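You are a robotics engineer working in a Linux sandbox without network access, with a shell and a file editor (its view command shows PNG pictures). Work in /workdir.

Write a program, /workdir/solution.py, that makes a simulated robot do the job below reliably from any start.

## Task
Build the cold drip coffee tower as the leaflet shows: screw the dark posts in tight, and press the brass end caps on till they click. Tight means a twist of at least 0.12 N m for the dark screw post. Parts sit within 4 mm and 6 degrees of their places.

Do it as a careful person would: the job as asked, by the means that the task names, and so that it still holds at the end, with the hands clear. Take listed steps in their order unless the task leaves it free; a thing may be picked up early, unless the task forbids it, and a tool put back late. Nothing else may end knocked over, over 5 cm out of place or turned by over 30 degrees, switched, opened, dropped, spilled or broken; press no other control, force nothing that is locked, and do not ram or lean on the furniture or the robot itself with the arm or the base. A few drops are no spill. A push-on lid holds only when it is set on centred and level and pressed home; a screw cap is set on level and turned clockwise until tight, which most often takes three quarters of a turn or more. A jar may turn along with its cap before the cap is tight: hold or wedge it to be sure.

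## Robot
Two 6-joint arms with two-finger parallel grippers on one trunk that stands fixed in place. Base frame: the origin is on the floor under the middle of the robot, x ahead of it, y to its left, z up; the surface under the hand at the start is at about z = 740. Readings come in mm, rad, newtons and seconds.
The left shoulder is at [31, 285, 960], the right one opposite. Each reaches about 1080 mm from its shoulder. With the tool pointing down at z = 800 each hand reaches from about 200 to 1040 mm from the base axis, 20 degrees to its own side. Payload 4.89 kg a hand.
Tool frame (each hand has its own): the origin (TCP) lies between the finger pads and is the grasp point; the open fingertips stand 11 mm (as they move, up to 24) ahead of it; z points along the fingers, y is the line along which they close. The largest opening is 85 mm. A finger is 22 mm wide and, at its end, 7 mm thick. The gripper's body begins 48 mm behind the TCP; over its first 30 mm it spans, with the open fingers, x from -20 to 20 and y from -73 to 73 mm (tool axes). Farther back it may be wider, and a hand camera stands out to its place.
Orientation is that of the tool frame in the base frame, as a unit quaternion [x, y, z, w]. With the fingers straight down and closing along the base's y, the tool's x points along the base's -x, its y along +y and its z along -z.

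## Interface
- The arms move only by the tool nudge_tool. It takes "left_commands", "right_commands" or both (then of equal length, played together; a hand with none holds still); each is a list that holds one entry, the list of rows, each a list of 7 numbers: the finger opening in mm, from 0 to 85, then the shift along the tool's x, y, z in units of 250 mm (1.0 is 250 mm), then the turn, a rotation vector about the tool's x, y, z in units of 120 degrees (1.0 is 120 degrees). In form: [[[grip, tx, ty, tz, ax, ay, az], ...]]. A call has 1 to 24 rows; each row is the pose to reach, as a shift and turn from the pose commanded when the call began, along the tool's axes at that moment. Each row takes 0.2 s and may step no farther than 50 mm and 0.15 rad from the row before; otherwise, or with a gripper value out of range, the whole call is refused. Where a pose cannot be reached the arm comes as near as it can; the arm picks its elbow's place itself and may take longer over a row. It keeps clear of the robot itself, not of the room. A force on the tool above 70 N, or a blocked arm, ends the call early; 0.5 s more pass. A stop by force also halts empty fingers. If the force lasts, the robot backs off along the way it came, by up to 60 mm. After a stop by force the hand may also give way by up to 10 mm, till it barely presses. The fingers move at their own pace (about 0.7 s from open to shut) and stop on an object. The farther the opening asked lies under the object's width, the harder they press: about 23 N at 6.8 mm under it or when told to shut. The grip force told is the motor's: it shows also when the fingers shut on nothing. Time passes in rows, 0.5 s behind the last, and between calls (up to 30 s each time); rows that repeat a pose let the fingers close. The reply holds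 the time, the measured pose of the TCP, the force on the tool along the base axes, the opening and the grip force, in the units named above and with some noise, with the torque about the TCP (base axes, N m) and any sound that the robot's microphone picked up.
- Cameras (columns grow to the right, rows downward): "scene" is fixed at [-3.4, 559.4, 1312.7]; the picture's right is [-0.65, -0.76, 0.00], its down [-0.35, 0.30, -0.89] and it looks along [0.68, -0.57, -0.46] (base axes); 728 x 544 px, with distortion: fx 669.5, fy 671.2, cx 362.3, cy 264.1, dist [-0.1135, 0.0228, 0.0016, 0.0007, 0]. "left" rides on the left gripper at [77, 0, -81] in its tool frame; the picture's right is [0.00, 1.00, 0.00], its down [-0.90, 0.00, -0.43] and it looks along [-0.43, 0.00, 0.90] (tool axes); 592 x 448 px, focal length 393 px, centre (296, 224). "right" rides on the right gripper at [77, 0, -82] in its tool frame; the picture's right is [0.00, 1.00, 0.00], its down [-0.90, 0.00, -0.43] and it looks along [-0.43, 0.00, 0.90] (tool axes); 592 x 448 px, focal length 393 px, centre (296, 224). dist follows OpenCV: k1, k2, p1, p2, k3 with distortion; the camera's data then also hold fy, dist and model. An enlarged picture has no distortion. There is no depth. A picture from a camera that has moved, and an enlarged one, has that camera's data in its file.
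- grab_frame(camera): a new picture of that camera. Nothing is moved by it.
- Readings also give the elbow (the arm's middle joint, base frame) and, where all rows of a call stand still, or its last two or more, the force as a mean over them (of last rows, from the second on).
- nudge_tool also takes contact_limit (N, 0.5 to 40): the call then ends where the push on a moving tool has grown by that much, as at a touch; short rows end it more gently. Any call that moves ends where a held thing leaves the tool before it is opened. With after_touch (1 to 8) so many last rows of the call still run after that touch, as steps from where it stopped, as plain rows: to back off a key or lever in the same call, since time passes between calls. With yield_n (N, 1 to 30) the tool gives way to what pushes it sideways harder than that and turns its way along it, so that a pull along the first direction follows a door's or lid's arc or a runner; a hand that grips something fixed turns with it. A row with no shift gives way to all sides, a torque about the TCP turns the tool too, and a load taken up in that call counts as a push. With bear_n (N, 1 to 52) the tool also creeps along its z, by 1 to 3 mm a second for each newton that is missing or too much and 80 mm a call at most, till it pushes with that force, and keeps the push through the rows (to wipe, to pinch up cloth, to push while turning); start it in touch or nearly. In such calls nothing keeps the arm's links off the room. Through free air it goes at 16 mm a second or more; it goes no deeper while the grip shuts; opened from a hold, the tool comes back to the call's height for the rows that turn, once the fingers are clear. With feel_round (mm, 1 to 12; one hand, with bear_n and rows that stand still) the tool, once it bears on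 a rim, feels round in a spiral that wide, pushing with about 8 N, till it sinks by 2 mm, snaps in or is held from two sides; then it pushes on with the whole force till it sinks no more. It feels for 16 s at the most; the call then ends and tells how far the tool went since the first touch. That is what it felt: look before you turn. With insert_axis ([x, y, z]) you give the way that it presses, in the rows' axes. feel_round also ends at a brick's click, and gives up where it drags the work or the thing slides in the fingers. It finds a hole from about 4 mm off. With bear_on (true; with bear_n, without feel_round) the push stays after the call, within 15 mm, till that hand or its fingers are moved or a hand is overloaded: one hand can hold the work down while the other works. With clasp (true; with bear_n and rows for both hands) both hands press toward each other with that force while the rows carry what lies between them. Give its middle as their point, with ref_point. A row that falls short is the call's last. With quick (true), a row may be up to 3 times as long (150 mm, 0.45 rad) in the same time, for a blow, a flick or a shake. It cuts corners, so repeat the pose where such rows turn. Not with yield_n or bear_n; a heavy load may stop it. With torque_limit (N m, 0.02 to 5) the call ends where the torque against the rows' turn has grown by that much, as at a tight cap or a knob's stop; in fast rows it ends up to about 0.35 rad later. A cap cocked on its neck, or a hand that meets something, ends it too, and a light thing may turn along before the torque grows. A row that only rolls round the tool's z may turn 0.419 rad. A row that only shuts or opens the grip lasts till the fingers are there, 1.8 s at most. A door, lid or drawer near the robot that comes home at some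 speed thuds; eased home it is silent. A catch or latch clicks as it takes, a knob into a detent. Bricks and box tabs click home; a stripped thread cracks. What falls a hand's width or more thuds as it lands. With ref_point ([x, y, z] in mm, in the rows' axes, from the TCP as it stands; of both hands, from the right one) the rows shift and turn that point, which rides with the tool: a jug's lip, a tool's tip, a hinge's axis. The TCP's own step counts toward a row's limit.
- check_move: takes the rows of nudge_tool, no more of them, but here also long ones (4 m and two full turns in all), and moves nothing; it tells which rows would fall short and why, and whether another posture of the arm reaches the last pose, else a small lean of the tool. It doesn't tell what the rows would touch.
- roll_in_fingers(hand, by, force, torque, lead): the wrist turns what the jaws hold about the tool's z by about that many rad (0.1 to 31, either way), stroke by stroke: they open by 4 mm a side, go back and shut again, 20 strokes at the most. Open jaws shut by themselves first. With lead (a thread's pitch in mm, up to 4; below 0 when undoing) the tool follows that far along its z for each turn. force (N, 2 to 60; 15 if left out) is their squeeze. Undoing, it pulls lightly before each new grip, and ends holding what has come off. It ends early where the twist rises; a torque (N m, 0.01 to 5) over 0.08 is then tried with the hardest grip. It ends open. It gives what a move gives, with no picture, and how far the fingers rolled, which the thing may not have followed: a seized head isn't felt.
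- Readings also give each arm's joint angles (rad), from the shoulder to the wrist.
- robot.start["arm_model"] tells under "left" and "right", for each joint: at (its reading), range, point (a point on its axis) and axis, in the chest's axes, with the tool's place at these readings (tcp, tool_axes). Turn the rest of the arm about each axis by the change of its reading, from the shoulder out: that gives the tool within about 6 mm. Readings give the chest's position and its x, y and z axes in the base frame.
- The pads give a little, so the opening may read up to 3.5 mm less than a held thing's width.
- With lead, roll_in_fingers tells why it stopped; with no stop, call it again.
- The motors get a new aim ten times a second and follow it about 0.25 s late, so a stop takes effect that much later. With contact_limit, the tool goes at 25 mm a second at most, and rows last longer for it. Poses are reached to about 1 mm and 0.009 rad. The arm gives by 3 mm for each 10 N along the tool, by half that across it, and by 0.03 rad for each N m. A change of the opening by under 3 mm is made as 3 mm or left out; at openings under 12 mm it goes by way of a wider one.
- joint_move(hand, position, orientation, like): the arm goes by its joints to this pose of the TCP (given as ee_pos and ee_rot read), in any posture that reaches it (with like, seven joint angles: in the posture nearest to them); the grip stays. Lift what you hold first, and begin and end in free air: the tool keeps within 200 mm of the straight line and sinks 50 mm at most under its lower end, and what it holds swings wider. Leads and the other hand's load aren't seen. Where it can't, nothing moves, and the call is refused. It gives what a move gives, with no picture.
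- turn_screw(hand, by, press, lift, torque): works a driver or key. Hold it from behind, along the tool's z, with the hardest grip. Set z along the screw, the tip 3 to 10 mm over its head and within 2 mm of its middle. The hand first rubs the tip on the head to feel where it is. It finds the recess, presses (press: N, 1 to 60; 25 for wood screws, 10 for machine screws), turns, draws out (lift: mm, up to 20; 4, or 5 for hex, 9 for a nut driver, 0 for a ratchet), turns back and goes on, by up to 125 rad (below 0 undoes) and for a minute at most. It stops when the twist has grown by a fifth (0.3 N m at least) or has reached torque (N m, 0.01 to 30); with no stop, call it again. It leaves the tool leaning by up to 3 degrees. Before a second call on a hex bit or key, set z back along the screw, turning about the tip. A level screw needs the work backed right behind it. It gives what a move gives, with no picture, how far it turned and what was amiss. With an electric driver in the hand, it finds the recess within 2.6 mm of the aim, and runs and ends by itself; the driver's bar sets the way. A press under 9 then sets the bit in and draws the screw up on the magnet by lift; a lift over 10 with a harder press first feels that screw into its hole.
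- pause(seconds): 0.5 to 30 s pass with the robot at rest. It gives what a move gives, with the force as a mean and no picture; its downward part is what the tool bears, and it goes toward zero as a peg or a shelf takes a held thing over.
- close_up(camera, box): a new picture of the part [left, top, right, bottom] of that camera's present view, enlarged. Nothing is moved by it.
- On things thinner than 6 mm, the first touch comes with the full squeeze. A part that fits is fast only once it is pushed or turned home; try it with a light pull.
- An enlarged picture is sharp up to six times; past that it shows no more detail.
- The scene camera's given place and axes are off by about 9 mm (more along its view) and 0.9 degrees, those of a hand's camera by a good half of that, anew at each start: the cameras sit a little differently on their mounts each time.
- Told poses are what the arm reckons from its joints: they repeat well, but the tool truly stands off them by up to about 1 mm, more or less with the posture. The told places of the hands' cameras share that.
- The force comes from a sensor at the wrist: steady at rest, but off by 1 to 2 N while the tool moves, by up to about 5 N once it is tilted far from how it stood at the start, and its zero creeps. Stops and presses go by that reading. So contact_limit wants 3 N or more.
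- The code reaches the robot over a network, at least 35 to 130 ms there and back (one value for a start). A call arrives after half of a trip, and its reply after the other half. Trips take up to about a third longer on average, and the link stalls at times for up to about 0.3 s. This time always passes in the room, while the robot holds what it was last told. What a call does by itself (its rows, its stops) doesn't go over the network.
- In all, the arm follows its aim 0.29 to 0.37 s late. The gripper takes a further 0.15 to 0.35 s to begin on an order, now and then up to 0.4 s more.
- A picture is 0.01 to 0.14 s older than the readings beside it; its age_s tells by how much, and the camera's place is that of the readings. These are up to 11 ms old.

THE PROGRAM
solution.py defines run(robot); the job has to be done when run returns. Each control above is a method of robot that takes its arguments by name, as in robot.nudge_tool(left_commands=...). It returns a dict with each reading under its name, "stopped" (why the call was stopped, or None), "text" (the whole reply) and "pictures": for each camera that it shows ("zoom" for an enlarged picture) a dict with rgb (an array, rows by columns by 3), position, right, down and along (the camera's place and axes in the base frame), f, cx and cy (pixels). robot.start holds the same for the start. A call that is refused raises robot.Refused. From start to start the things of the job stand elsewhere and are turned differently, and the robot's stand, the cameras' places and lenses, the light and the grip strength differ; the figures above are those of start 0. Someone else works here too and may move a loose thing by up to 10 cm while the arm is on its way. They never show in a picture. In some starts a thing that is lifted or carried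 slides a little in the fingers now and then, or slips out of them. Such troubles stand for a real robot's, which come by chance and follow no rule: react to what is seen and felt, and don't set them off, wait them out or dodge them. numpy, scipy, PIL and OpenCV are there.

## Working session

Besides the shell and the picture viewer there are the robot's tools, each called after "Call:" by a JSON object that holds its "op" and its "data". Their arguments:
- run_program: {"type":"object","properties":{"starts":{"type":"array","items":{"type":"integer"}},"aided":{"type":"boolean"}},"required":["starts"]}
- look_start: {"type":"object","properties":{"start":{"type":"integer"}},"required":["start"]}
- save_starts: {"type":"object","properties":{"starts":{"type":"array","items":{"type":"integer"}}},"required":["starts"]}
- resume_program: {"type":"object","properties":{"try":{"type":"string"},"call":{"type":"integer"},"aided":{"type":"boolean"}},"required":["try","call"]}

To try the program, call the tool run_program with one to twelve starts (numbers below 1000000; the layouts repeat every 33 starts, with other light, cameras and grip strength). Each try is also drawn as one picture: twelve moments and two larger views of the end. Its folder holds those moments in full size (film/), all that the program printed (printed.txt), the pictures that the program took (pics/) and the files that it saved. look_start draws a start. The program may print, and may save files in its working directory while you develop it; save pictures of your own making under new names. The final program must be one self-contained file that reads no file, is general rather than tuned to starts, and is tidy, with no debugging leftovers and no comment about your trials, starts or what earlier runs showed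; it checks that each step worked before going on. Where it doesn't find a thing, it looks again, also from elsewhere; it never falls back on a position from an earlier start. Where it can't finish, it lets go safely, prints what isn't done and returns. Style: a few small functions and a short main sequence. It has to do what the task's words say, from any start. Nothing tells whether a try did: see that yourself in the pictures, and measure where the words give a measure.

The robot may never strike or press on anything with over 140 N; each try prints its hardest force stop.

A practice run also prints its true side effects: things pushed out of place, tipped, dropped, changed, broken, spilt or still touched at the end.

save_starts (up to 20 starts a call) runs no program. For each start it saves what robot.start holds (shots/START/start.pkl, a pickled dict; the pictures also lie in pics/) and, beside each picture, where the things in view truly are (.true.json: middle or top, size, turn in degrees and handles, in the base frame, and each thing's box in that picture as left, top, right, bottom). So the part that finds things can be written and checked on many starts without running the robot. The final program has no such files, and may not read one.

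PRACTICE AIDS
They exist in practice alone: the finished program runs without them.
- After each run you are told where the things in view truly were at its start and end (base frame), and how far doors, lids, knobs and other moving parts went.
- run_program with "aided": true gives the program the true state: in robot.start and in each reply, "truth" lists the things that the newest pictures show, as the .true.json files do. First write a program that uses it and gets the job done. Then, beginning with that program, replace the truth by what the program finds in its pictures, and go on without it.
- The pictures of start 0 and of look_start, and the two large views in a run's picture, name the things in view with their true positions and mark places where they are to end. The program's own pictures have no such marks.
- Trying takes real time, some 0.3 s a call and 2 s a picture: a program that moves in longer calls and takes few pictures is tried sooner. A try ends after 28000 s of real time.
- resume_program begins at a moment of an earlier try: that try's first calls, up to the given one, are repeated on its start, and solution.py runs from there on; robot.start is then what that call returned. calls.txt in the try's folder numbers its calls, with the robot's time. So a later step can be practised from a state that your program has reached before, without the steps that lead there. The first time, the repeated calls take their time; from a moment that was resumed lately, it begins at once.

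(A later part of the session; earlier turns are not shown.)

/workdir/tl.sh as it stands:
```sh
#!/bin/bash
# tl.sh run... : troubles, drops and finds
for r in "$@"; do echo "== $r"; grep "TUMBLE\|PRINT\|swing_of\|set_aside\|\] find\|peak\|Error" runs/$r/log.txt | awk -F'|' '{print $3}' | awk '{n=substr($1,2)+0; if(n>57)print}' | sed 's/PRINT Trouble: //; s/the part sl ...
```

Call:
{"op": "run_program", "data": {"starts": [210,211,212,213,214,215,216,217,218,219,220,242]}}

```text
start 210: the program ran to its end; ended at 3894 s after 1380 calls; force stops 0; side effects: none; picture: runs/030_start210/film.png
truly, at the start (base frame, mm): drip tower base middle [655.0, -73.0, 750.0], turned -174.0 degrees; pale long post middle [895.0, 255.0, 838.0], turned -76.0 degrees; pale long post middle [908.0, 201.0, 838.0], turned -76.0 degrees; pale long post middle [922.0, 146.0, 838.0], turned -76.0 degrees; pale long post middle [935.0, 92.0, 838.0], turned -76.0 degrees; tower plate middle [637.0, 180.0, 759.0], turned -90.0 degrees; tower plate middle [619.0, -297.0, 759.0], turned -84.0 degrees; coffee carafe middle [911.0, -236.0, 778.0], turned -14.0 degrees; glass funnel middle [824.0, -72.0, 783.0], turned 135.0 degrees; coffee basket middle [876.0, -397.0, 775.0], turned -141.0 degrees; drip screen middle [889.0, -319.0, 751.0], turned -17.0 degrees; water globe middle [775.0, -325.0, 811.0], turned -92.0 degrees; globe lid middle [708.0, -471.0, 757.0], turned 40.0 degrees; dark screw post middle [837.0, 241.0, 821.0], turned -76.0 degrees; brass end cap middle [610.0, 334.0, 752.0], turned -56.0 degrees; dark screw post middle [850.0, 186.0, 821.0], turned -76.0 degrees
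truly, at the end (base frame, mm): drip tower base middle [651.0, -74.0, 750.0], turned -176.0 degrees; pale long post middle [726.0, -114.0, 954.0], turned -102.0 degrees; pale long post middle [720.0, -25.0, 954.0], turned -101.0 degrees; pale long post middle [582.0, -124.0, 954.0], turned -101.0 degrees; pale long post middle [576.0, -34.0, 954.0], turned -101.0 degrees; tower plate middle [651.0, -74.0, 870.0], turned -176.0 degrees; tower plate middle [651.0, -74.0, 1015.0], turned 4.0 degrees; coffee carafe middle [652.0, -74.0, 794.0], turned -11.0 degrees; glass funnel middle [651.0, -74.0, 888.0], turned 139.0 degrees; coffee basket middle [651.0, -74.0, 914.0], turned -107.0 degrees; drip screen middle [651.0, -73.0, 951.0], turned 1.0 degrees; water globe middle [775.0, -325.0, 811.0], turned -92.0 degrees; globe lid middle [708.0, -471.0, 757.0], turned 40.0 degrees; dark screw post middle [726.0, -115.0, 821.0], turned -25.0 degrees; dark screw post middle [720.0, -25.0, 821.0], turned -54.0 degrees; brass end cap middle [720.0, -25.0, 1033.0], turned -95.0 degrees
Trouble: the part slipped out of the fingers.
Trouble: the part slipped out of the fingers.
Trouble: the part slipped out of the fingers.
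Trouble: no cap is to be found.
Trouble: no cap is to be found.
Trouble: no cap is to be found.
Trouble: no cap is to be found.
Trouble: no cap is to be found.
Trouble: no cap is to be found.
Not built in: cap, globe, lid.

start 211: the program ran to its end; ended at 2019 s after 669 calls; force stops 0; side effects: none; picture: runs/030_start211/film.png
truly, at the start (base frame, mm): drip tower base middle [796.0, -3.0, 750.0], turned 154.0 degrees; pale long post middle [840.0, 336.0, 838.0], turned -89.0 degrees; pale long post middle [841.0, 280.0, 838.0], turned -89.0 degrees; pale long post middle [842.0, 224.0, 838.0], turned -89.0 degrees; pale long post middle [843.0, 168.0, 838.0], turned -89.0 degrees; tower plate middle [662.0, 223.0, 759.0], turned -92.0 degrees; tower plate middle [590.0, -219.0, 759.0], turned -92.0 degrees; coffee carafe middle [726.0, -500.0, 778.0], turned 70.0 degrees; glass funnel middle [906.0, 39.0, 783.0], turned 6.0 degrees; coffee basket middle [876.0, -298.0, 775.0], turned 30.0 degrees; drip screen middle [651.0, -412.0, 751.0], turned -105.0 degrees; water globe middle [773.0, -306.0, 811.0], turned -89.0 degrees; globe lid middle [622.0, -533.0, 757.0], turned 90.0 degrees; dark screw post middle [780.0, 335.0, 821.0], turned -89.0 degrees; brass end cap middle [521.0, 301.0, 752.0], turned -88.0 degrees; dark screw post middle [781.0, 279.0, 821.0], turned -89.0 degrees
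truly, at the end (base frame, mm): drip tower base middle [798.0, 0.0, 750.0], turned 150.0 degrees; pale long post middle [882.0, 4.0, 954.0], turned -105.0 degrees; pale long post middle [838.0, -75.0, 954.0], turned -120.0 degrees; pale long post middle [713.0, -3.0, 954.0], turned -105.0 degrees; pale long post middle [758.0, 76.0, 954.0], turned -90.0 degrees; tower plate middle [798.0, 0.0, 870.0], turned -30.0 degrees; tower plate middle [797.0, 1.0, 1015.0], turned -30.0 degrees; coffee carafe middle [798.0, 2.0, 794.0], turned 130.0 degrees; glass funnel middle [798.0, 0.0, 888.0], turned 52.0 degrees; coffee basket middle [798.0, 0.0, 914.0], turned 61.0 degrees; drip screen middle [798.0, -1.0, 951.0], turned -30.0 degrees; water globe middle [797.0, 2.0, 1043.0], turned -60.0 degrees; globe lid middle [797.0, 1.0, 1116.0], turned 135.0 degrees; dark screw post middle [713.0, -3.0, 821.0], turned -117.0 degrees; brass end cap middle [838.0, -75.0, 1033.0], turned -120.0 degrees; dark screw post middle [758.0, 75.0, 821.0], turned -86.0 degrees
The tower is built.

start 212: the program ran to its end; ended at 1896 s after 642 calls; force stops 0; side effects: none; picture: runs/030_start212/film.png
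truly, at the start (base frame, mm): drip tower base middle [739.0, -168.0, 750.0], turned -160.0 degrees; pale long post middle [860.0, 201.0, 838.0], turned -86.0 degrees; pale long post middle [864.0, 145.0, 838.0], turned -86.0 degrees; pale long post middle [867.0, 90.0, 838.0], turned -86.0 degrees; pale long post middle [871.0, 34.0, 838.0], turned -86.0 degrees; tower plate middle [650.0, 58.0, 759.0], turned -96.0 degrees; tower plate middle [622.0, -378.0, 759.0], turned -87.0 degrees; coffee carafe middle [925.0, -572.0, 778.0], turned 63.0 degrees; glass funnel middle [882.0, -292.0, 770.0], turned 27.0 degrees; coffee basket middle [941.0, -477.0, 775.0], turned 108.0 degrees; drip screen middle [692.0, -602.0, 751.0], turned -58.0 degrees; water globe middle [802.0, -469.0, 811.0], turned -73.0 degrees; globe lid middle [607.0, -526.0, 757.0], turned 98.0 degrees; dark screw post middle [800.0, 197.0, 821.0], turned -86.0 degrees; brass end cap middle [631.0, 266.0, 752.0], turned -79.0 degrees; dark screw post middle [804.0, 141.0, 821.0], turned -86.0 degrees
truly, at the end (base frame, mm): drip tower base middle [736.0, -163.0, 750.0], turned -161.0 degrees; pale long post middle [683.0, -229.0, 954.0], turned -115.0 degrees; pale long post middle [654.0, -143.0, 954.0], turned -116.0 degrees; pale long post middle [790.0, -97.0, 954.0], turned -101.0 degrees; pale long post middle [819.0, -182.0, 954.0], turned -101.0 degrees; tower plate middle [737.0, -163.0, 870.0], turned -161.0 degrees; tower plate middle [736.0, -163.0, 1015.0], turned 19.0 degrees; coffee carafe middle [736.0, -164.0, 794.0], turned 67.0 degrees; glass funnel middle [738.0, -163.0, 888.0], turned 96.0 degrees; coffee basket middle [739.0, -163.0, 914.0], turned 126.0 degrees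; drip screen middle [739.0, -164.0, 951.0], turned -24.0 degrees; water globe middle [736.0, -163.0, 1043.0], turned -41.0 degrees; globe lid middle [736.0, -163.0, 1116.0], turned 133.0 degrees; dark screw post middle [653.0, -144.0, 821.0], turned -113.0 degrees; brass end cap middle [790.0, -97.0, 1033.0], turned -107.0 degrees; dark screw post middle [683.0, -229.0, 821.0], turned -84.0 degrees
The tower is built.

start 213: the program ran to its end; ended at 2636 s after 976 calls; force stops 0; side effects: none; picture: runs/030_start213/film.png
truly, at the start (base frame, mm): drip tower base middle [666.0, 5.0, 750.0], turned -13.0 degrees; pale long post middle [810.0, 332.0, 838.0], turned -65.0 degrees; pale long post middle [834.0, 282.0, 838.0], turned -65.0 degrees; pale long post middle [857.0, 231.0, 838.0], turned -65.0 degrees; pale long post middle [881.0, 180.0, 838.0], turned -65.0 degrees; tower plate middle [620.0, 215.0, 759.0], turned -83.0 degrees; tower plate middle [593.0, -214.0, 759.0], turned -90.0 degrees; coffee carafe middle [851.0, -468.0, 778.0], turned 62.0 degrees; glass funnel middle [482.0, 38.0, 767.0], turned -123.0 degrees; coffee basket middle [896.0, -207.0, 775.0], turned 63.0 degrees; drip screen middle [759.0, -378.0, 751.0], turned -61.0 degrees; water globe middle [895.0, 3.0, 803.0], turned 156.0 degrees; globe lid middle [653.0, -539.0, 757.0], turned 139.0 degrees; dark screw post middle [756.0, 307.0, 821.0], turned -65.0 degrees; brass end cap middle [586.0, 356.0, 752.0], turned -96.0 degrees; dark screw post middle [779.0, 256.0, 821.0], turned -65.0 degrees
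truly, at the end (base frame, mm): drip tower base middle [658.0, 6.0, 750.0], turned -17.0 degrees; pale long post middle [575.0, -15.0, 954.0], turned -92.0 degrees; pale long post middle [602.0, 71.0, 954.0], turned -92.0 degrees; pale long post middle [740.0, 28.0, 954.0], turned -78.0 degrees; pale long post middle [713.0, -58.0, 954.0], turned -77.0 degrees; tower plate middle [657.0, 7.0, 1015.0], turned -17.0 degrees; tower plate middle [658.0, 7.0, 870.0], turned -17.0 degrees; coffee carafe middle [658.0, 6.0, 794.0], turned 106.0 degrees; glass funnel middle [658.0, 7.0, 888.0], turned 104.0 degrees; coffee basket middle [659.0, 7.0, 914.0], turned 86.0 degrees; drip screen middle [660.0, 7.0, 951.0], turned -33.0 degrees; water globe middle [657.0, 7.0, 1043.0], turned 151.0 degrees; globe lid middle [657.0, 8.0, 1116.0], turned 178.0 degrees; dark screw post middle [740.0, 28.0, 821.0], turned -47.0 degrees; brass end cap middle [713.0, -58.0, 1033.0], turned -127.0 degrees; dark screw post middle [602.0, 71.0, 821.0], turned -45.0 degrees
Trouble: the part slipped out of the fingers.
Trouble: the fingers did not close on the part.
Trouble: the part slipped out of the fingers.
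Trouble: the part slipped out of the fingers.
Trouble: the part slipped out of the fingers.
The tower is built.

start 214: the program ran to its end; ended at 2212 s after 781 calls; force stops 0; side effects: none; picture: runs/030_start214/film.png
truly, at the start (base frame, mm): drip tower base middle [725.0, -82.0, 750.0], turned -179.0 degrees; pale long post middle [819.0, 266.0, 838.0], turned -72.0 degrees; pale long post middle [836.0, 213.0, 838.0], turned -72.0 degrees; pale long post middle [854.0, 160.0, 838.0], turned -72.0 degrees; pale long post middle [871.0, 107.0, 838.0], turned -72.0 degrees; tower plate middle [561.0, 100.0, 759.0], turned -89.0 degrees; tower plate middle [594.0, -277.0, 759.0], turned -91.0 degrees; coffee carafe middle [665.0, -573.0, 778.0], turned 126.0 degrees; glass funnel middle [900.0, -430.0, 783.0], turned 159.0 degrees; coffee basket middle [841.0, -217.0, 775.0], turned 99.0 degrees; drip screen middle [574.0, -488.0, 751.0], turned 55.0 degrees; water globe middle [749.0, -403.0, 811.0], turned -81.0 degrees; globe lid middle [821.0, -559.0, 757.0], turned 118.0 degrees; dark screw post middle [762.0, 248.0, 821.0], turned -72.0 degrees; brass end cap middle [548.0, 242.0, 752.0], turned 40.0 degrees; dark screw post middle [779.0, 194.0, 821.0], turned -72.0 degrees
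truly, at the end (base frame, mm): drip tower base middle [717.0, -79.0, 750.0], turned 174.0 degrees; pale long post middle [783.0, -131.0, 954.0], turned -96.0 degrees; pale long post middle [792.0, -41.0, 954.0], turned -91.0 degrees; pale long post middle [640.0, -117.0, 954.0], turned -95.0 degrees; pale long post middle [649.0, -27.0, 954.0], turned -80.0 degrees; tower plate middle [716.0, -78.0, 870.0], turned 174.0 degrees; tower plate middle [716.0, -79.0, 1015.0], turned -6.0 degrees; coffee carafe middle [717.0, -78.0, 794.0], turned 166.0 degrees; glass funnel middle [718.0, -78.0, 888.0], turned -175.0 degrees; coffee basket middle [718.0, -78.0, 914.0], turned 108.0 degrees; drip screen middle [718.0, -78.0, 951.0], turned 90.0 degrees; water globe middle [716.0, -79.0, 1043.0], turned -51.0 degrees; globe lid middle [717.0, -78.0, 1116.0], turned 158.0 degrees; dark screw post middle [640.0, -116.0, 821.0], turned -63.0 degrees; brass end cap middle [783.0, -131.0, 1033.0], turned 0.0 degrees; dark screw post middle [650.0, -27.0, 821.0], turned -62.0 degrees
Trouble: the part slipped out of the fingers.
Trouble: the fingers did not close on the part.
The tower is built.

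start 215: the program ran to its end; ended at 1953 s after 674 calls; force stops 0; side effects: none; picture: runs/030_start215/film.png
truly, at the start (base frame, mm): drip tower base middle [776.0, 13.0, 750.0], turned -22.0 degrees; pale long post middle [901.0, 336.0, 838.0], turned -87.0 degrees; pale long post middle [904.0, 281.0, 838.0], turned -87.0 degrees; pale long post middle [907.0, 225.0, 838.0], turned -87.0 degrees; pale long post middle [910.0, 169.0, 838.0], turned -87.0 degrees; tower plate middle [690.0, 220.0, 759.0], turned -90.0 degrees; tower plate middle [676.0, -253.0, 759.0], turned -101.0 degrees; coffee carafe middle [964.0, -383.0, 778.0], turned -31.0 degrees; glass funnel middle [984.0, -282.0, 783.0], turned -178.0 degrees; coffee basket middle [819.0, -471.0, 775.0], turned 117.0 degrees; drip screen middle [981.0, -206.0, 751.0], turned 73.0 degrees; water globe middle [846.0, -252.0, 811.0], turned -101.0 degrees; globe lid middle [700.0, -459.0, 757.0], turned 129.0 degrees; dark screw post middle [841.0, 333.0, 821.0], turned -87.0 degrees; brass end cap middle [645.0, 354.0, 752.0], turned -65.0 degrees; dark screw post middle [844.0, 277.0, 821.0], turned -87.0 degrees
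truly, at the end (base frame, mm): drip tower base middle [779.0, 15.0, 750.0], turned -24.0 degrees; pale long post middle [863.0, 27.0, 954.0], turned -113.0 degrees; pale long post middle [731.0, 85.0, 954.0], turned -100.0 degrees; pale long post middle [695.0, 2.0, 954.0], turned -98.0 degrees; tower plate middle [779.0, 14.0, 870.0], turned -24.0 degrees; tower plate middle [778.0, 15.0, 1015.0], turned -24.0 degrees; coffee carafe middle [779.0, 14.0, 794.0], turned -70.0 degrees; glass funnel middle [779.0, 14.0, 888.0], turned -155.0 degrees; coffee basket middle [779.0, 15.0, 914.0], turned 152.0 degrees; water globe middle [778.0, 14.0, 1043.0], turned -84.0 degrees; globe lid middle [778.0, 13.0, 1116.0], turned 165.0 degrees; dark screw post middle [695.0, 2.0, 821.0], turned -112.0 degrees; brass end cap middle [863.0, 27.0, 1033.0], turned -89.0 degrees; dark screw post middle [731.0, 85.0, 821.0], turned -92.0 degrees; brass end cap middle [695.0, 2.0, 1033.0], turned -133.0 degrees; dark screw post middle [827.0, -55.0, 821.0], turned -98.0 degrees
The tower is built.

start 216: the program ran to its end; ended at 2017 s after 714 calls; force stops 0; side effects: none; picture: runs/030_start216/film.png
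truly, at the start (base frame, mm): drip tower base middle [665.0, -84.0, 750.0], turned 3.0 degrees; pale long post middle [896.0, 223.0, 838.0], turned -110.0 degrees; pale long post middle [877.0, 171.0, 838.0], turned -110.0 degrees; pale long post middle [858.0, 118.0, 838.0], turned -110.0 degrees; pale long post middle [839.0, 65.0, 838.0], turned -110.0 degrees; tower plate middle [633.0, 122.0, 759.0], turned -100.0 degrees; tower plate middle [637.0, -285.0, 759.0], turned -92.0 degrees; coffee carafe middle [931.0, -253.0, 778.0], turned 76.0 degrees; glass funnel middle [794.0, -35.0, 783.0], turned 77.0 degrees; coffee basket middle [595.0, -493.0, 775.0], turned 173.0 degrees; drip screen middle [742.0, -290.0, 751.0], turned -103.0 degrees; water globe middle [825.0, -317.0, 811.0], turned -90.0 degrees; globe lid middle [803.0, -460.0, 757.0], turned 66.0 degrees; dark screw post middle [840.0, 244.0, 821.0], turned -110.0 degrees; brass end cap middle [745.0, 353.0, 752.0], turned -93.0 degrees; dark screw post middle [821.0, 191.0, 821.0], turned -110.0 degrees
truly, at the end (base frame, mm): drip tower base middle [669.0, -85.0, 750.0], turned -1.0 degrees; pale long post middle [598.0, -39.0, 954.0], turned -136.0 degrees; pale long post middle [596.0, -129.0, 954.0], turned -136.0 degrees; pale long post middle [741.0, -42.0, 954.0], turned -121.0 degrees; pale long post middle [740.0, -132.0, 954.0], turned -121.0 degrees; tower plate middle [669.0, -85.0, 870.0], turned 179.0 degrees; tower plate middle [669.0, -85.0, 1015.0], turned -1.0 degrees; coffee carafe middle [668.0, -85.0, 794.0], turned 91.0 degrees; glass funnel middle [669.0, -85.0, 888.0], turned 76.0 degrees; coffee basket middle [670.0, -85.0, 914.0], turned -143.0 degrees; drip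 screen middle [670.0, -85.0, 951.0], turned -89.0 degrees; water globe middle [668.0, -86.0, 1043.0], turned -75.0 degrees; globe lid middle [669.0, -85.0, 1116.0], turned 95.0 degrees; dark screw post middle [598.0, -39.0, 821.0], turned -116.0 degrees; brass end cap middle [596.0, -129.0, 1033.0], turned -138.0 degrees; dark screw post middle [597.0, -129.0, 821.0], turned -131.0 degrees
Trouble: the fingers did not close on the part.
The tower is built.

start 217: the program ran to its end; ended at 3980 s after 1471 calls; force stops 0; side effects: dt cap3 on the floor; picture: runs/030_start217/film.png
truly, at the start (base frame, mm): drip tower base middle [837.0, -52.0, 750.0], turned 6.0 degrees; pale long post middle [873.0, 285.0, 838.0], turned -81.0 degrees; pale long post middle [882.0, 229.0, 838.0], turned -81.0 degrees; pale long post middle [890.0, 174.0, 838.0], turned -81.0 degrees; pale long post middle [899.0, 119.0, 838.0], turned -81.0 degrees; tower plate middle [682.0, 141.0, 759.0], turned -87.0 degrees; tower plate middle [721.0, -270.0, 759.0], turned -78.0 degrees; coffee carafe middle [864.0, -428.0, 778.0], turned -84.0 degrees; glass funnel middle [667.0, -84.0, 783.0], turned 161.0 degrees; coffee basket middle [711.0, -438.0, 775.0], turned -161.0 degrees; drip screen middle [901.0, -517.0, 751.0], turned 14.0 degrees; water globe middle [985.0, -322.0, 803.0], turned -177.0 degrees; globe lid middle [586.0, -475.0, 757.0], turned -107.0 degrees; dark screw post middle [813.0, 275.0, 821.0], turned -81.0 degrees; brass end cap middle [723.0, 315.0, 752.0], turned 27.0 degrees; dark screw post middle [822.0, 220.0, 821.0], turned -81.0 degrees
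truly, at the end (base frame, mm): drip tower base middle [838.0, -50.0, 750.0], turned 2.0 degrees; pale long post middle [909.0, -3.0, 954.0], turned -88.0 degrees; pale long post middle [767.0, -97.0, 954.0], turned -103.0 degrees; pale long post middle [765.0, -7.0, 954.0], turned -88.0 degrees; pale long post middle [911.0, -93.0, 954.0], turned -90.0 degrees; tower plate middle [838.0, -50.0, 1015.0], turned -179.0 degrees; tower plate middle [838.0, -51.0, 870.0], turned 2.0 degrees; coffee carafe middle [837.0, -51.0, 794.0], turned -37.0 degrees; glass funnel middle [838.0, -52.0, 888.0], turned 164.0 degrees; coffee basket middle [839.0, -52.0, 914.0], turned -143.0 degrees; drip screen middle [839.0, -52.0, 951.0], turned 166.0 degrees; water globe middle [985.0, -322.0, 803.0], turned -177.0 degrees; globe lid middle [586.0, -475.0, 757.0], turned -107.0 degrees; dark screw post middle [765.0, -7.0, 821.0], turned -100.0 degrees; brass end cap middle [911.0, -93.0, 1033.0], turned 0.0 degrees; dark screw post middle [767.0, -97.0, 821.0], turned -97.0 degrees
Trouble: the screen is not seen in its place.
Trouble: the screen is not seen in its place.
Trouble: the part slipped out of the fingers.
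Trouble: the part slipped out of the fingers.
Trouble: no cap is to be found.
Trouble: no cap is to be found.
Trouble: no cap is to be found.
Trouble: no cap is to be found.
Trouble: no cap is to be found.
Trouble: no cap is to be found.
Not built in: cap, globe, lid.

start 218: the program ran to its end; ended at 2117 s after 752 calls; force stops 0; side effects: none; picture: runs/030_start218/film.png
truly, at the start (base frame, mm): drip tower base middle [689.0, -21.0, 750.0], turned 162.0 degrees; pale long post middle [908.0, 349.0, 838.0], turned -61.0 degrees; pale long post middle [935.0, 299.0, 838.0], turned -61.0 degrees; pale long post middle [962.0, 250.0, 838.0], turned -61.0 degrees; pale long post middle [988.0, 201.0, 838.0], turned -61.0 degrees; tower plate middle [698.0, 190.0, 759.0], turned -84.0 degrees; tower plate middle [624.0, -262.0, 759.0], turned -82.0 degrees; coffee carafe middle [930.0, -315.0, 778.0], turned 169.0 degrees; glass funnel middle [679.0, -23.0, 799.0], turned -50.0 degrees; coffee basket middle [859.0, -412.0, 775.0], turned 89.0 degrees; drip screen middle [697.0, -489.0, 751.0], turned 26.0 degrees; water globe middle [881.0, 42.0, 803.0], turned 42.0 degrees; globe lid middle [844.0, -524.0, 757.0], turned -143.0 degrees; dark screw post middle [855.0, 320.0, 821.0], turned -61.0 degrees; brass end cap middle [693.0, 407.0, 752.0], turned -93.0 degrees; dark screw post middle [882.0, 271.0, 821.0], turned -61.0 degrees
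truly, at the end (base frame, mm): drip tower base middle [685.0, -16.0, 750.0], turned 161.0 degrees; pale long post middle [738.0, -82.0, 954.0], turned -94.0 degrees; pale long post middle [632.0, 50.0, 954.0], turned -79.0 degrees; pale long post middle [602.0, -35.0, 954.0], turned -80.0 degrees; tower plate middle [685.0, -16.0, 1015.0], turned -20.0 degrees; tower plate middle [685.0, -16.0, 870.0], turned -19.0 degrees; coffee carafe middle [684.0, -16.0, 794.0], turned 180.0 degrees; glass funnel middle [686.0, -16.0, 888.0], turned -51.0 degrees; coffee basket middle [685.0, -16.0, 914.0], turned 114.0 degrees; drip screen middle [685.0, -17.0, 951.0], turned 66.0 degrees; water globe middle [685.0, -15.0, 1043.0], turned 37.0 degrees; globe lid middle [685.0, -16.0, 1116.0], turned -104.0 degrees; dark screw post middle [768.0, 3.0, 821.0], turned -25.0 degrees; brass end cap middle [632.0, 50.0, 1033.0], turned -126.0 degrees; dark screw post middle [738.0, -82.0, 821.0], turned -2.0 degrees; brass end cap middle [738.0, -82.0, 1033.0], turned 147.0 degrees
Trouble: the part slipped out of the fingers.
The tower is built.

start 219: the program ran to its end; ended at 2261 s after 805 calls; force stops 0; side effects: none; picture: runs/030_start219/film.png
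truly, at the start (base frame, mm): drip tower base middle [893.0, -40.0, 750.0], turned -4.0 degrees; pale long post middle [898.0, 264.0, 838.0], turned -89.0 degrees; pale long post middle [899.0, 208.0, 838.0], turned -89.0 degrees; pale long post middle [900.0, 152.0, 838.0], turned -89.0 degrees; pale long post middle [901.0, 96.0, 838.0], turned -89.0 degrees; tower plate middle [707.0, 166.0, 759.0], turned -76.0 degrees; tower plate middle [708.0, -264.0, 759.0], turned -76.0 degrees; coffee carafe middle [866.0, -478.0, 778.0], turned -120.0 degrees; glass funnel middle [718.0, -67.0, 783.0], turned -3.0 degrees; coffee basket middle [998.0, -218.0, 775.0], turned 81.0 degrees; drip screen middle [1004.0, -373.0, 751.0], turned 168.0 degrees; water globe middle [879.0, -284.0, 811.0], turned -98.0 degrees; globe lid middle [690.0, -489.0, 757.0], turned -68.0 degrees; dark screw post middle [838.0, 262.0, 821.0], turned -89.0 degrees; brass end cap middle [632.0, 377.0, 752.0], turned -84.0 degrees; dark screw post middle [839.0, 207.0, 821.0], turned -89.0 degrees
truly, at the end (base frame, mm): drip tower base middle [890.0, -39.0, 750.0], turned -6.0 degrees; pale long post middle [966.0, -1.0, 954.0], turned -95.0 degrees; pale long post middle [823.0, 13.0, 954.0], turned -96.0 degrees; pale long post middle [814.0, -77.0, 954.0], turned -112.0 degrees; pale long post middle [957.0, -91.0, 954.0], turned -96.0 degrees; tower plate middle [889.0, -39.0, 1015.0], turned -5.0 degrees; tower plate middle [890.0, -39.0, 870.0], turned -6.0 degrees; coffee carafe middle [890.0, -40.0, 794.0], turned -96.0 degrees; glass funnel middle [890.0, -40.0, 888.0], turned 7.0 degrees; coffee basket middle [890.0, -40.0, 914.0], turned 90.0 degrees; drip screen middle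 [891.0, -40.0, 951.0], turned -152.0 degrees; water globe middle [890.0, -40.0, 1043.0], turned -80.0 degrees; globe lid middle [891.0, -40.0, 1116.0], turned -31.0 degrees; dark screw post middle [814.0, -77.0, 821.0], turned -65.0 degrees; brass end cap middle [957.0, -91.0, 1033.0], turned -107.0 degrees; dark screw post middle [823.0, 13.0, 821.0], turned -91.0 degrees
Trouble: the fingers did not close on the part.
The tower is built.

start 220: the program ran to its end; ended at 2094 s after 726 calls; force stops 0; side effects: none; picture: runs/030_start220/film.png
truly, at the start (base frame, mm): drip tower base middle [883.0, -9.0, 750.0], turned -90.0 degrees; pale long post middle [846.0, 320.0, 838.0], turned -88.0 degrees; pale long post middle [848.0, 264.0, 838.0], turned -88.0 degrees; pale long post middle [850.0, 208.0, 838.0], turned -88.0 degrees; pale long post middle [852.0, 152.0, 838.0], turned -88.0 degrees; tower plate middle [652.0, 223.0, 759.0], turned -92.0 degrees; tower plate middle [627.0, -247.0, 759.0], turned -86.0 degrees; coffee carafe middle [652.0, -415.0, 778.0], turned 166.0 degrees; glass funnel middle [929.0, -309.0, 783.0], turned 152.0 degrees; coffee basket middle [925.0, -163.0, 775.0], turned 119.0 degrees; drip screen middle [573.0, -415.0, 751.0], turned 4.0 degrees; water globe middle [670.0, 26.0, 803.0], turned 65.0 degrees; globe lid middle [672.0, -561.0, 757.0], turned -20.0 degrees; dark screw post middle [786.0, 317.0, 821.0], turned -88.0 degrees; brass end cap middle [744.0, 387.0, 752.0], turned -60.0 degrees; dark screw post middle [788.0, 261.0, 821.0], turned -88.0 degrees
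truly, at the end (base frame, mm): drip tower base middle [881.0, -10.0, 750.0], turned -91.0 degrees; pale long post middle [928.0, 61.0, 954.0], turned -92.0 degrees; pale long post middle [835.0, -81.0, 954.0], turned -107.0 degrees; pale long post middle [838.0, 63.0, 954.0], turned -91.0 degrees; pale long post middle [925.0, -83.0, 954.0], turned -108.0 degrees; tower plate middle [881.0, -10.0, 870.0], turned -91.0 degrees; tower plate middle [881.0, -10.0, 1015.0], turned -91.0 degrees; coffee carafe middle [881.0, -10.0, 794.0], turned -166.0 degrees; glass funnel middle [881.0, -10.0, 888.0], turned -180.0 degrees; coffee basket middle [882.0, -10.0, 914.0], turned 103.0 degrees; drip screen middle [881.0, -10.0, 951.0], turned 48.0 degrees; water globe middle [880.0, -10.0, 1043.0], turned 64.0 degrees; globe lid middle [879.0, -11.0, 1116.0], turned 23.0 degrees; dark screw post middle [838.0, 63.0, 821.0], turned -27.0 degrees; brass end cap middle [838.0, 63.0, 1033.0], turned -76.0 degrees; dark screw post middle [835.0, -81.0, 821.0], turned -89.0 degrees
The tower is built.

start 242: the program ran to its end; ended at 3181 s after 1216 calls; force stops 0; side effects: none; picture: runs/030_start242/film.png
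truly, at the start (base frame, mm): drip tower base middle [884.0, 10.0, 750.0], turned -177.0 degrees; pale long post middle [952.0, 411.0, 838.0], turned -99.0 degrees; pale long post middle [943.0, 356.0, 838.0], turned -99.0 degrees; pale long post middle [935.0, 301.0, 838.0], turned -99.0 degrees; pale long post middle [926.0, 245.0, 838.0], turned -99.0 degrees; tower plate middle [696.0, 243.0, 759.0], turned -96.0 degrees; tower plate middle [689.0, -188.0, 759.0], turned -100.0 degrees; coffee carafe middle [837.0, -348.0, 778.0], turned -96.0 degrees; glass funnel middle [839.0, 113.0, 783.0], turned 139.0 degrees; coffee basket middle [955.0, -424.0, 775.0], turned -67.0 degrees; drip screen middle [976.0, -118.0, 751.0], turned 14.0 degrees; water globe middle [867.0, -237.0, 811.0], turned -84.0 degrees; globe lid middle [730.0, -366.0, 757.0], turned -48.0 degrees; dark screw post middle [893.0, 421.0, 821.0], turned -99.0 degrees; brass end cap middle [695.0, 451.0, 752.0], turned -58.0 degrees; dark screw post middle [884.0, 365.0, 821.0], turned -99.0 degrees
truly, at the end (base frame, mm): drip tower base middle [900.0, 22.0, 750.0], turned 180.0 degrees; pale long post middle [828.0, 67.0, 954.0], turned -121.0 degrees; pale long post middle [828.0, -23.0, 954.0], turned -150.0 degrees; pale long post middle [972.0, 67.0, 954.0], turned -135.0 degrees; pale long post middle [972.0, -23.0, 954.0], turned -150.0 degrees; tower plate middle [900.0, 22.0, 870.0], turned 180.0 degrees; tower plate middle [900.0, 22.0, 1015.0], turned 180.0 degrees; coffee carafe middle [899.0, 23.0, 794.0], turned -126.0 degrees; glass funnel middle [899.0, 24.0, 888.0], turned 155.0 degrees; coffee basket middle [899.0, 24.0, 914.0], turned -37.0 degrees; drip screen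 middle [898.0, 24.0, 951.0], turned 29.0 degrees; water globe middle [899.0, 22.0, 1043.0], turned -60.0 degrees; globe lid middle [899.0, 23.0, 1116.0], turned -16.0 degrees; dark screw post middle [828.0, 67.0, 821.0], turned -73.0 degrees; brass end cap middle [972.0, 67.0, 1033.0], turned -104.0 degrees; dark screw post middle [828.0, -23.0, 821.0], turned -104.0 degrees
Trouble: the post is no longer between the fingers.
Trouble: the plate has shifted in the fingers.
Trouble: the plate has shifted in the fingers.
Trouble: the fingers did not close on the part.
Trouble: the lid has swung round in the fingers.
The tower is built.
```

```bash
cd /workdir; ls runs | tail -15; ./tl.sh 030_start210 030_start217
```

```text
027_start209
028_start12
029_start21
030_start210
030_start211
030_start212
030_start213
030_start214
030_start215
030_start216
030_start217
030_start218
030_start219
030_start220
030_start242
== 030_start210
c238] SLIP|c282] find dark post (867 74 752 y-76 t0) 0.62|c289] find dark post (867 74 760 y0 t0) 0.83|c636] SLIP|c681] find cap (589 323 740 y0 t0) 0.64|c688] find cap (592 322 763 y-30 t142) 0.92|c741] find cap (644 359 750 y179 t86) 0.91|c741] set_aside cap True|c751] SLIP|c795] find cap NONE|c832] find cap NONE|c832] find cap (601 -737 745 y179 t91) 0.34|c841] find cap NONE|c841] find cap (939 -739 740 y0 t0) 0.26|c849] find cap NONE|c849] find cap (1003 -753 740 y123 t82) 0.25|c859] find cap NONE|c859] find cap NONE|c859] no cap is to be found.|c903] find cap NONE|c940] find cap NONE|c940] find cap (576 -737 745 y-14 t90) 0.36|c949] find cap NONE|c949] find cap (960 -738 740 y0 t0) 0.25|c956] find cap NONE|c956] find cap NONE|c956] no cap is to be found.|c1000] find cap NONE|c1037] find cap NONE|c1037] find cap (583 -750 748 y-87 t90) 0.35|c1046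] find cap NONE|c1046] find cap (939 -737 740 y0 t0) 0.27|c1053] find cap NONE|c1053] find cap NONE|c1053] no cap is to be found.|c1097] find cap NONE|c1134] find cap NONE|c1134] find cap (578 -736 747 y1 t80) 0.33|c1143] find cap NONE|c1143] find cap (922 -738 744 y-167 t89) 0.31|c1153] find cap NONE|c1153] find cap (983 -739 740 y0 t0) 0.22|c1162] find cap NONE|c1162] find cap (959 -739 742 y177 t87) 0.25|c1162] no cap is to be found.|c1206] find cap NONE|c1243] find cap NONE|c1243] find cap (601 -738 745 y40 t90) 0.36|c1252] find cap NONE|c1252] find cap (926 -738 745 y-7 t93) 0.29|c1262] find cap NONE|c1262] find cap (1007 -740 741 y-0 t83) 0.27|c1272] find cap NONE|c1272] find cap NONE|c1272] no cap is to be found.|c1316] find cap NONE|c1353] find cap NONE|c1353] find cap (601 -737 745 y-176 t90) 0.36|c1362] find cap NONE|c1362] find cap (926 -738 740 y0 t0) 0.26|c1370] find cap NONE|c1370] find cap (979 -740 740 y0 t0) 0.24|c1379] find cap NONE|c1379] find cap NONE|c1379] no cap is to be found.|c1380] PRINT Not built in: cap, globe, lid.|c1380] peak MB 427|
== 030_start217
c418] the screen is not seen in its place.|c465] find screen (838 -54 939 y1 t0) 0.79|c474] find screen (838 -54 939 y1 t0) 0.87|c497] the screen is not seen in its place.|c543] find screen (838 -55 939 y1 t0) 0.80|c552] find screen (838 -55 939 y1 t0) 0.88|c727] SLIP|c772] find cap (816 87 768 y43 t84) 0.68|c781] find cap (815 88 770 y43 t85) 0.83|c848] swing_of 7 match nan -> 0.73|c862] find cap (660 300 750 y178 t86) 0.91|c862] set_aside cap True|c871] SLIP|c915] find cap NONE|c953] find cap NONE|c953] find cap (627 -737 748 y-177 t93) 0.40|c962] find cap NONE|c962] find cap (947 -739 740 y0 t0) 0.25|c970] find cap NONE|c970] find cap (610 -745 749 y-68 t163) 0.30|c970] no cap is to be found.|c1014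] find cap NONE|c1052] find cap NONE|c1052] find cap (625 -738 746 y-178 t86) 0.40|c1061] find cap NONE|c1061] find cap (982 -739 740 y0 t0) 0.26|c1067] find cap NONE|c1067] find cap (983 -742 740 y0 t0) 0.21|c1067] no cap is to be found.|c1111] find cap NONE|c1149] find cap NONE|c1149] find cap (609 -751 749 y87 t86) 0.36|c1158] find cap NONE|c1158] find cap (961 -737 747 y179 t85) 0.31|c1167] find cap NONE|c1167] find cap (561 -556 755 y-91 t98) 0.30|c1176] find cap NONE|c1176] find cap NONE|c1176] no cap is to be found.|c1220] find cap NONE|c1258] find cap NONE|c1258] find cap (605 -736 750 y-7 t99) 0.38|c1267] find cap NONE|c1267] find cap (940 -737 746 y-1 t82) 0.33|c1276] find cap NONE|c1276] find cap (936 -739 740 y-4 t85) 0.26|c1276] no cap is to be found.|c1320] find cap NONE|c1358] find cap NONE|c1358] find cap (625 -736 751 y-171 t101) 0.40|c1367] find cap (987 -746 740 y0 t0) 0.31|c1373] find cap NONE|c1373] find cap (604 -741 740 y-2 t91) 0.30|c1373] no cap is to be found.|c1417] find cap NONE|c1455] find cap NONE|c1455] find cap (625 -738 746 y-179 t85) 0.40|c1464] find cap NONE|c1464] find cap (982 -739 740 y0 t0) 0.26|c1470] find cap NONE|c1470] find cap (615 -743 740 y0 t0) 0.21|c1470] no cap is to be found.|c1471] PRINT Not built in: cap, globe, lid.|c1471] peak MB 427|
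```

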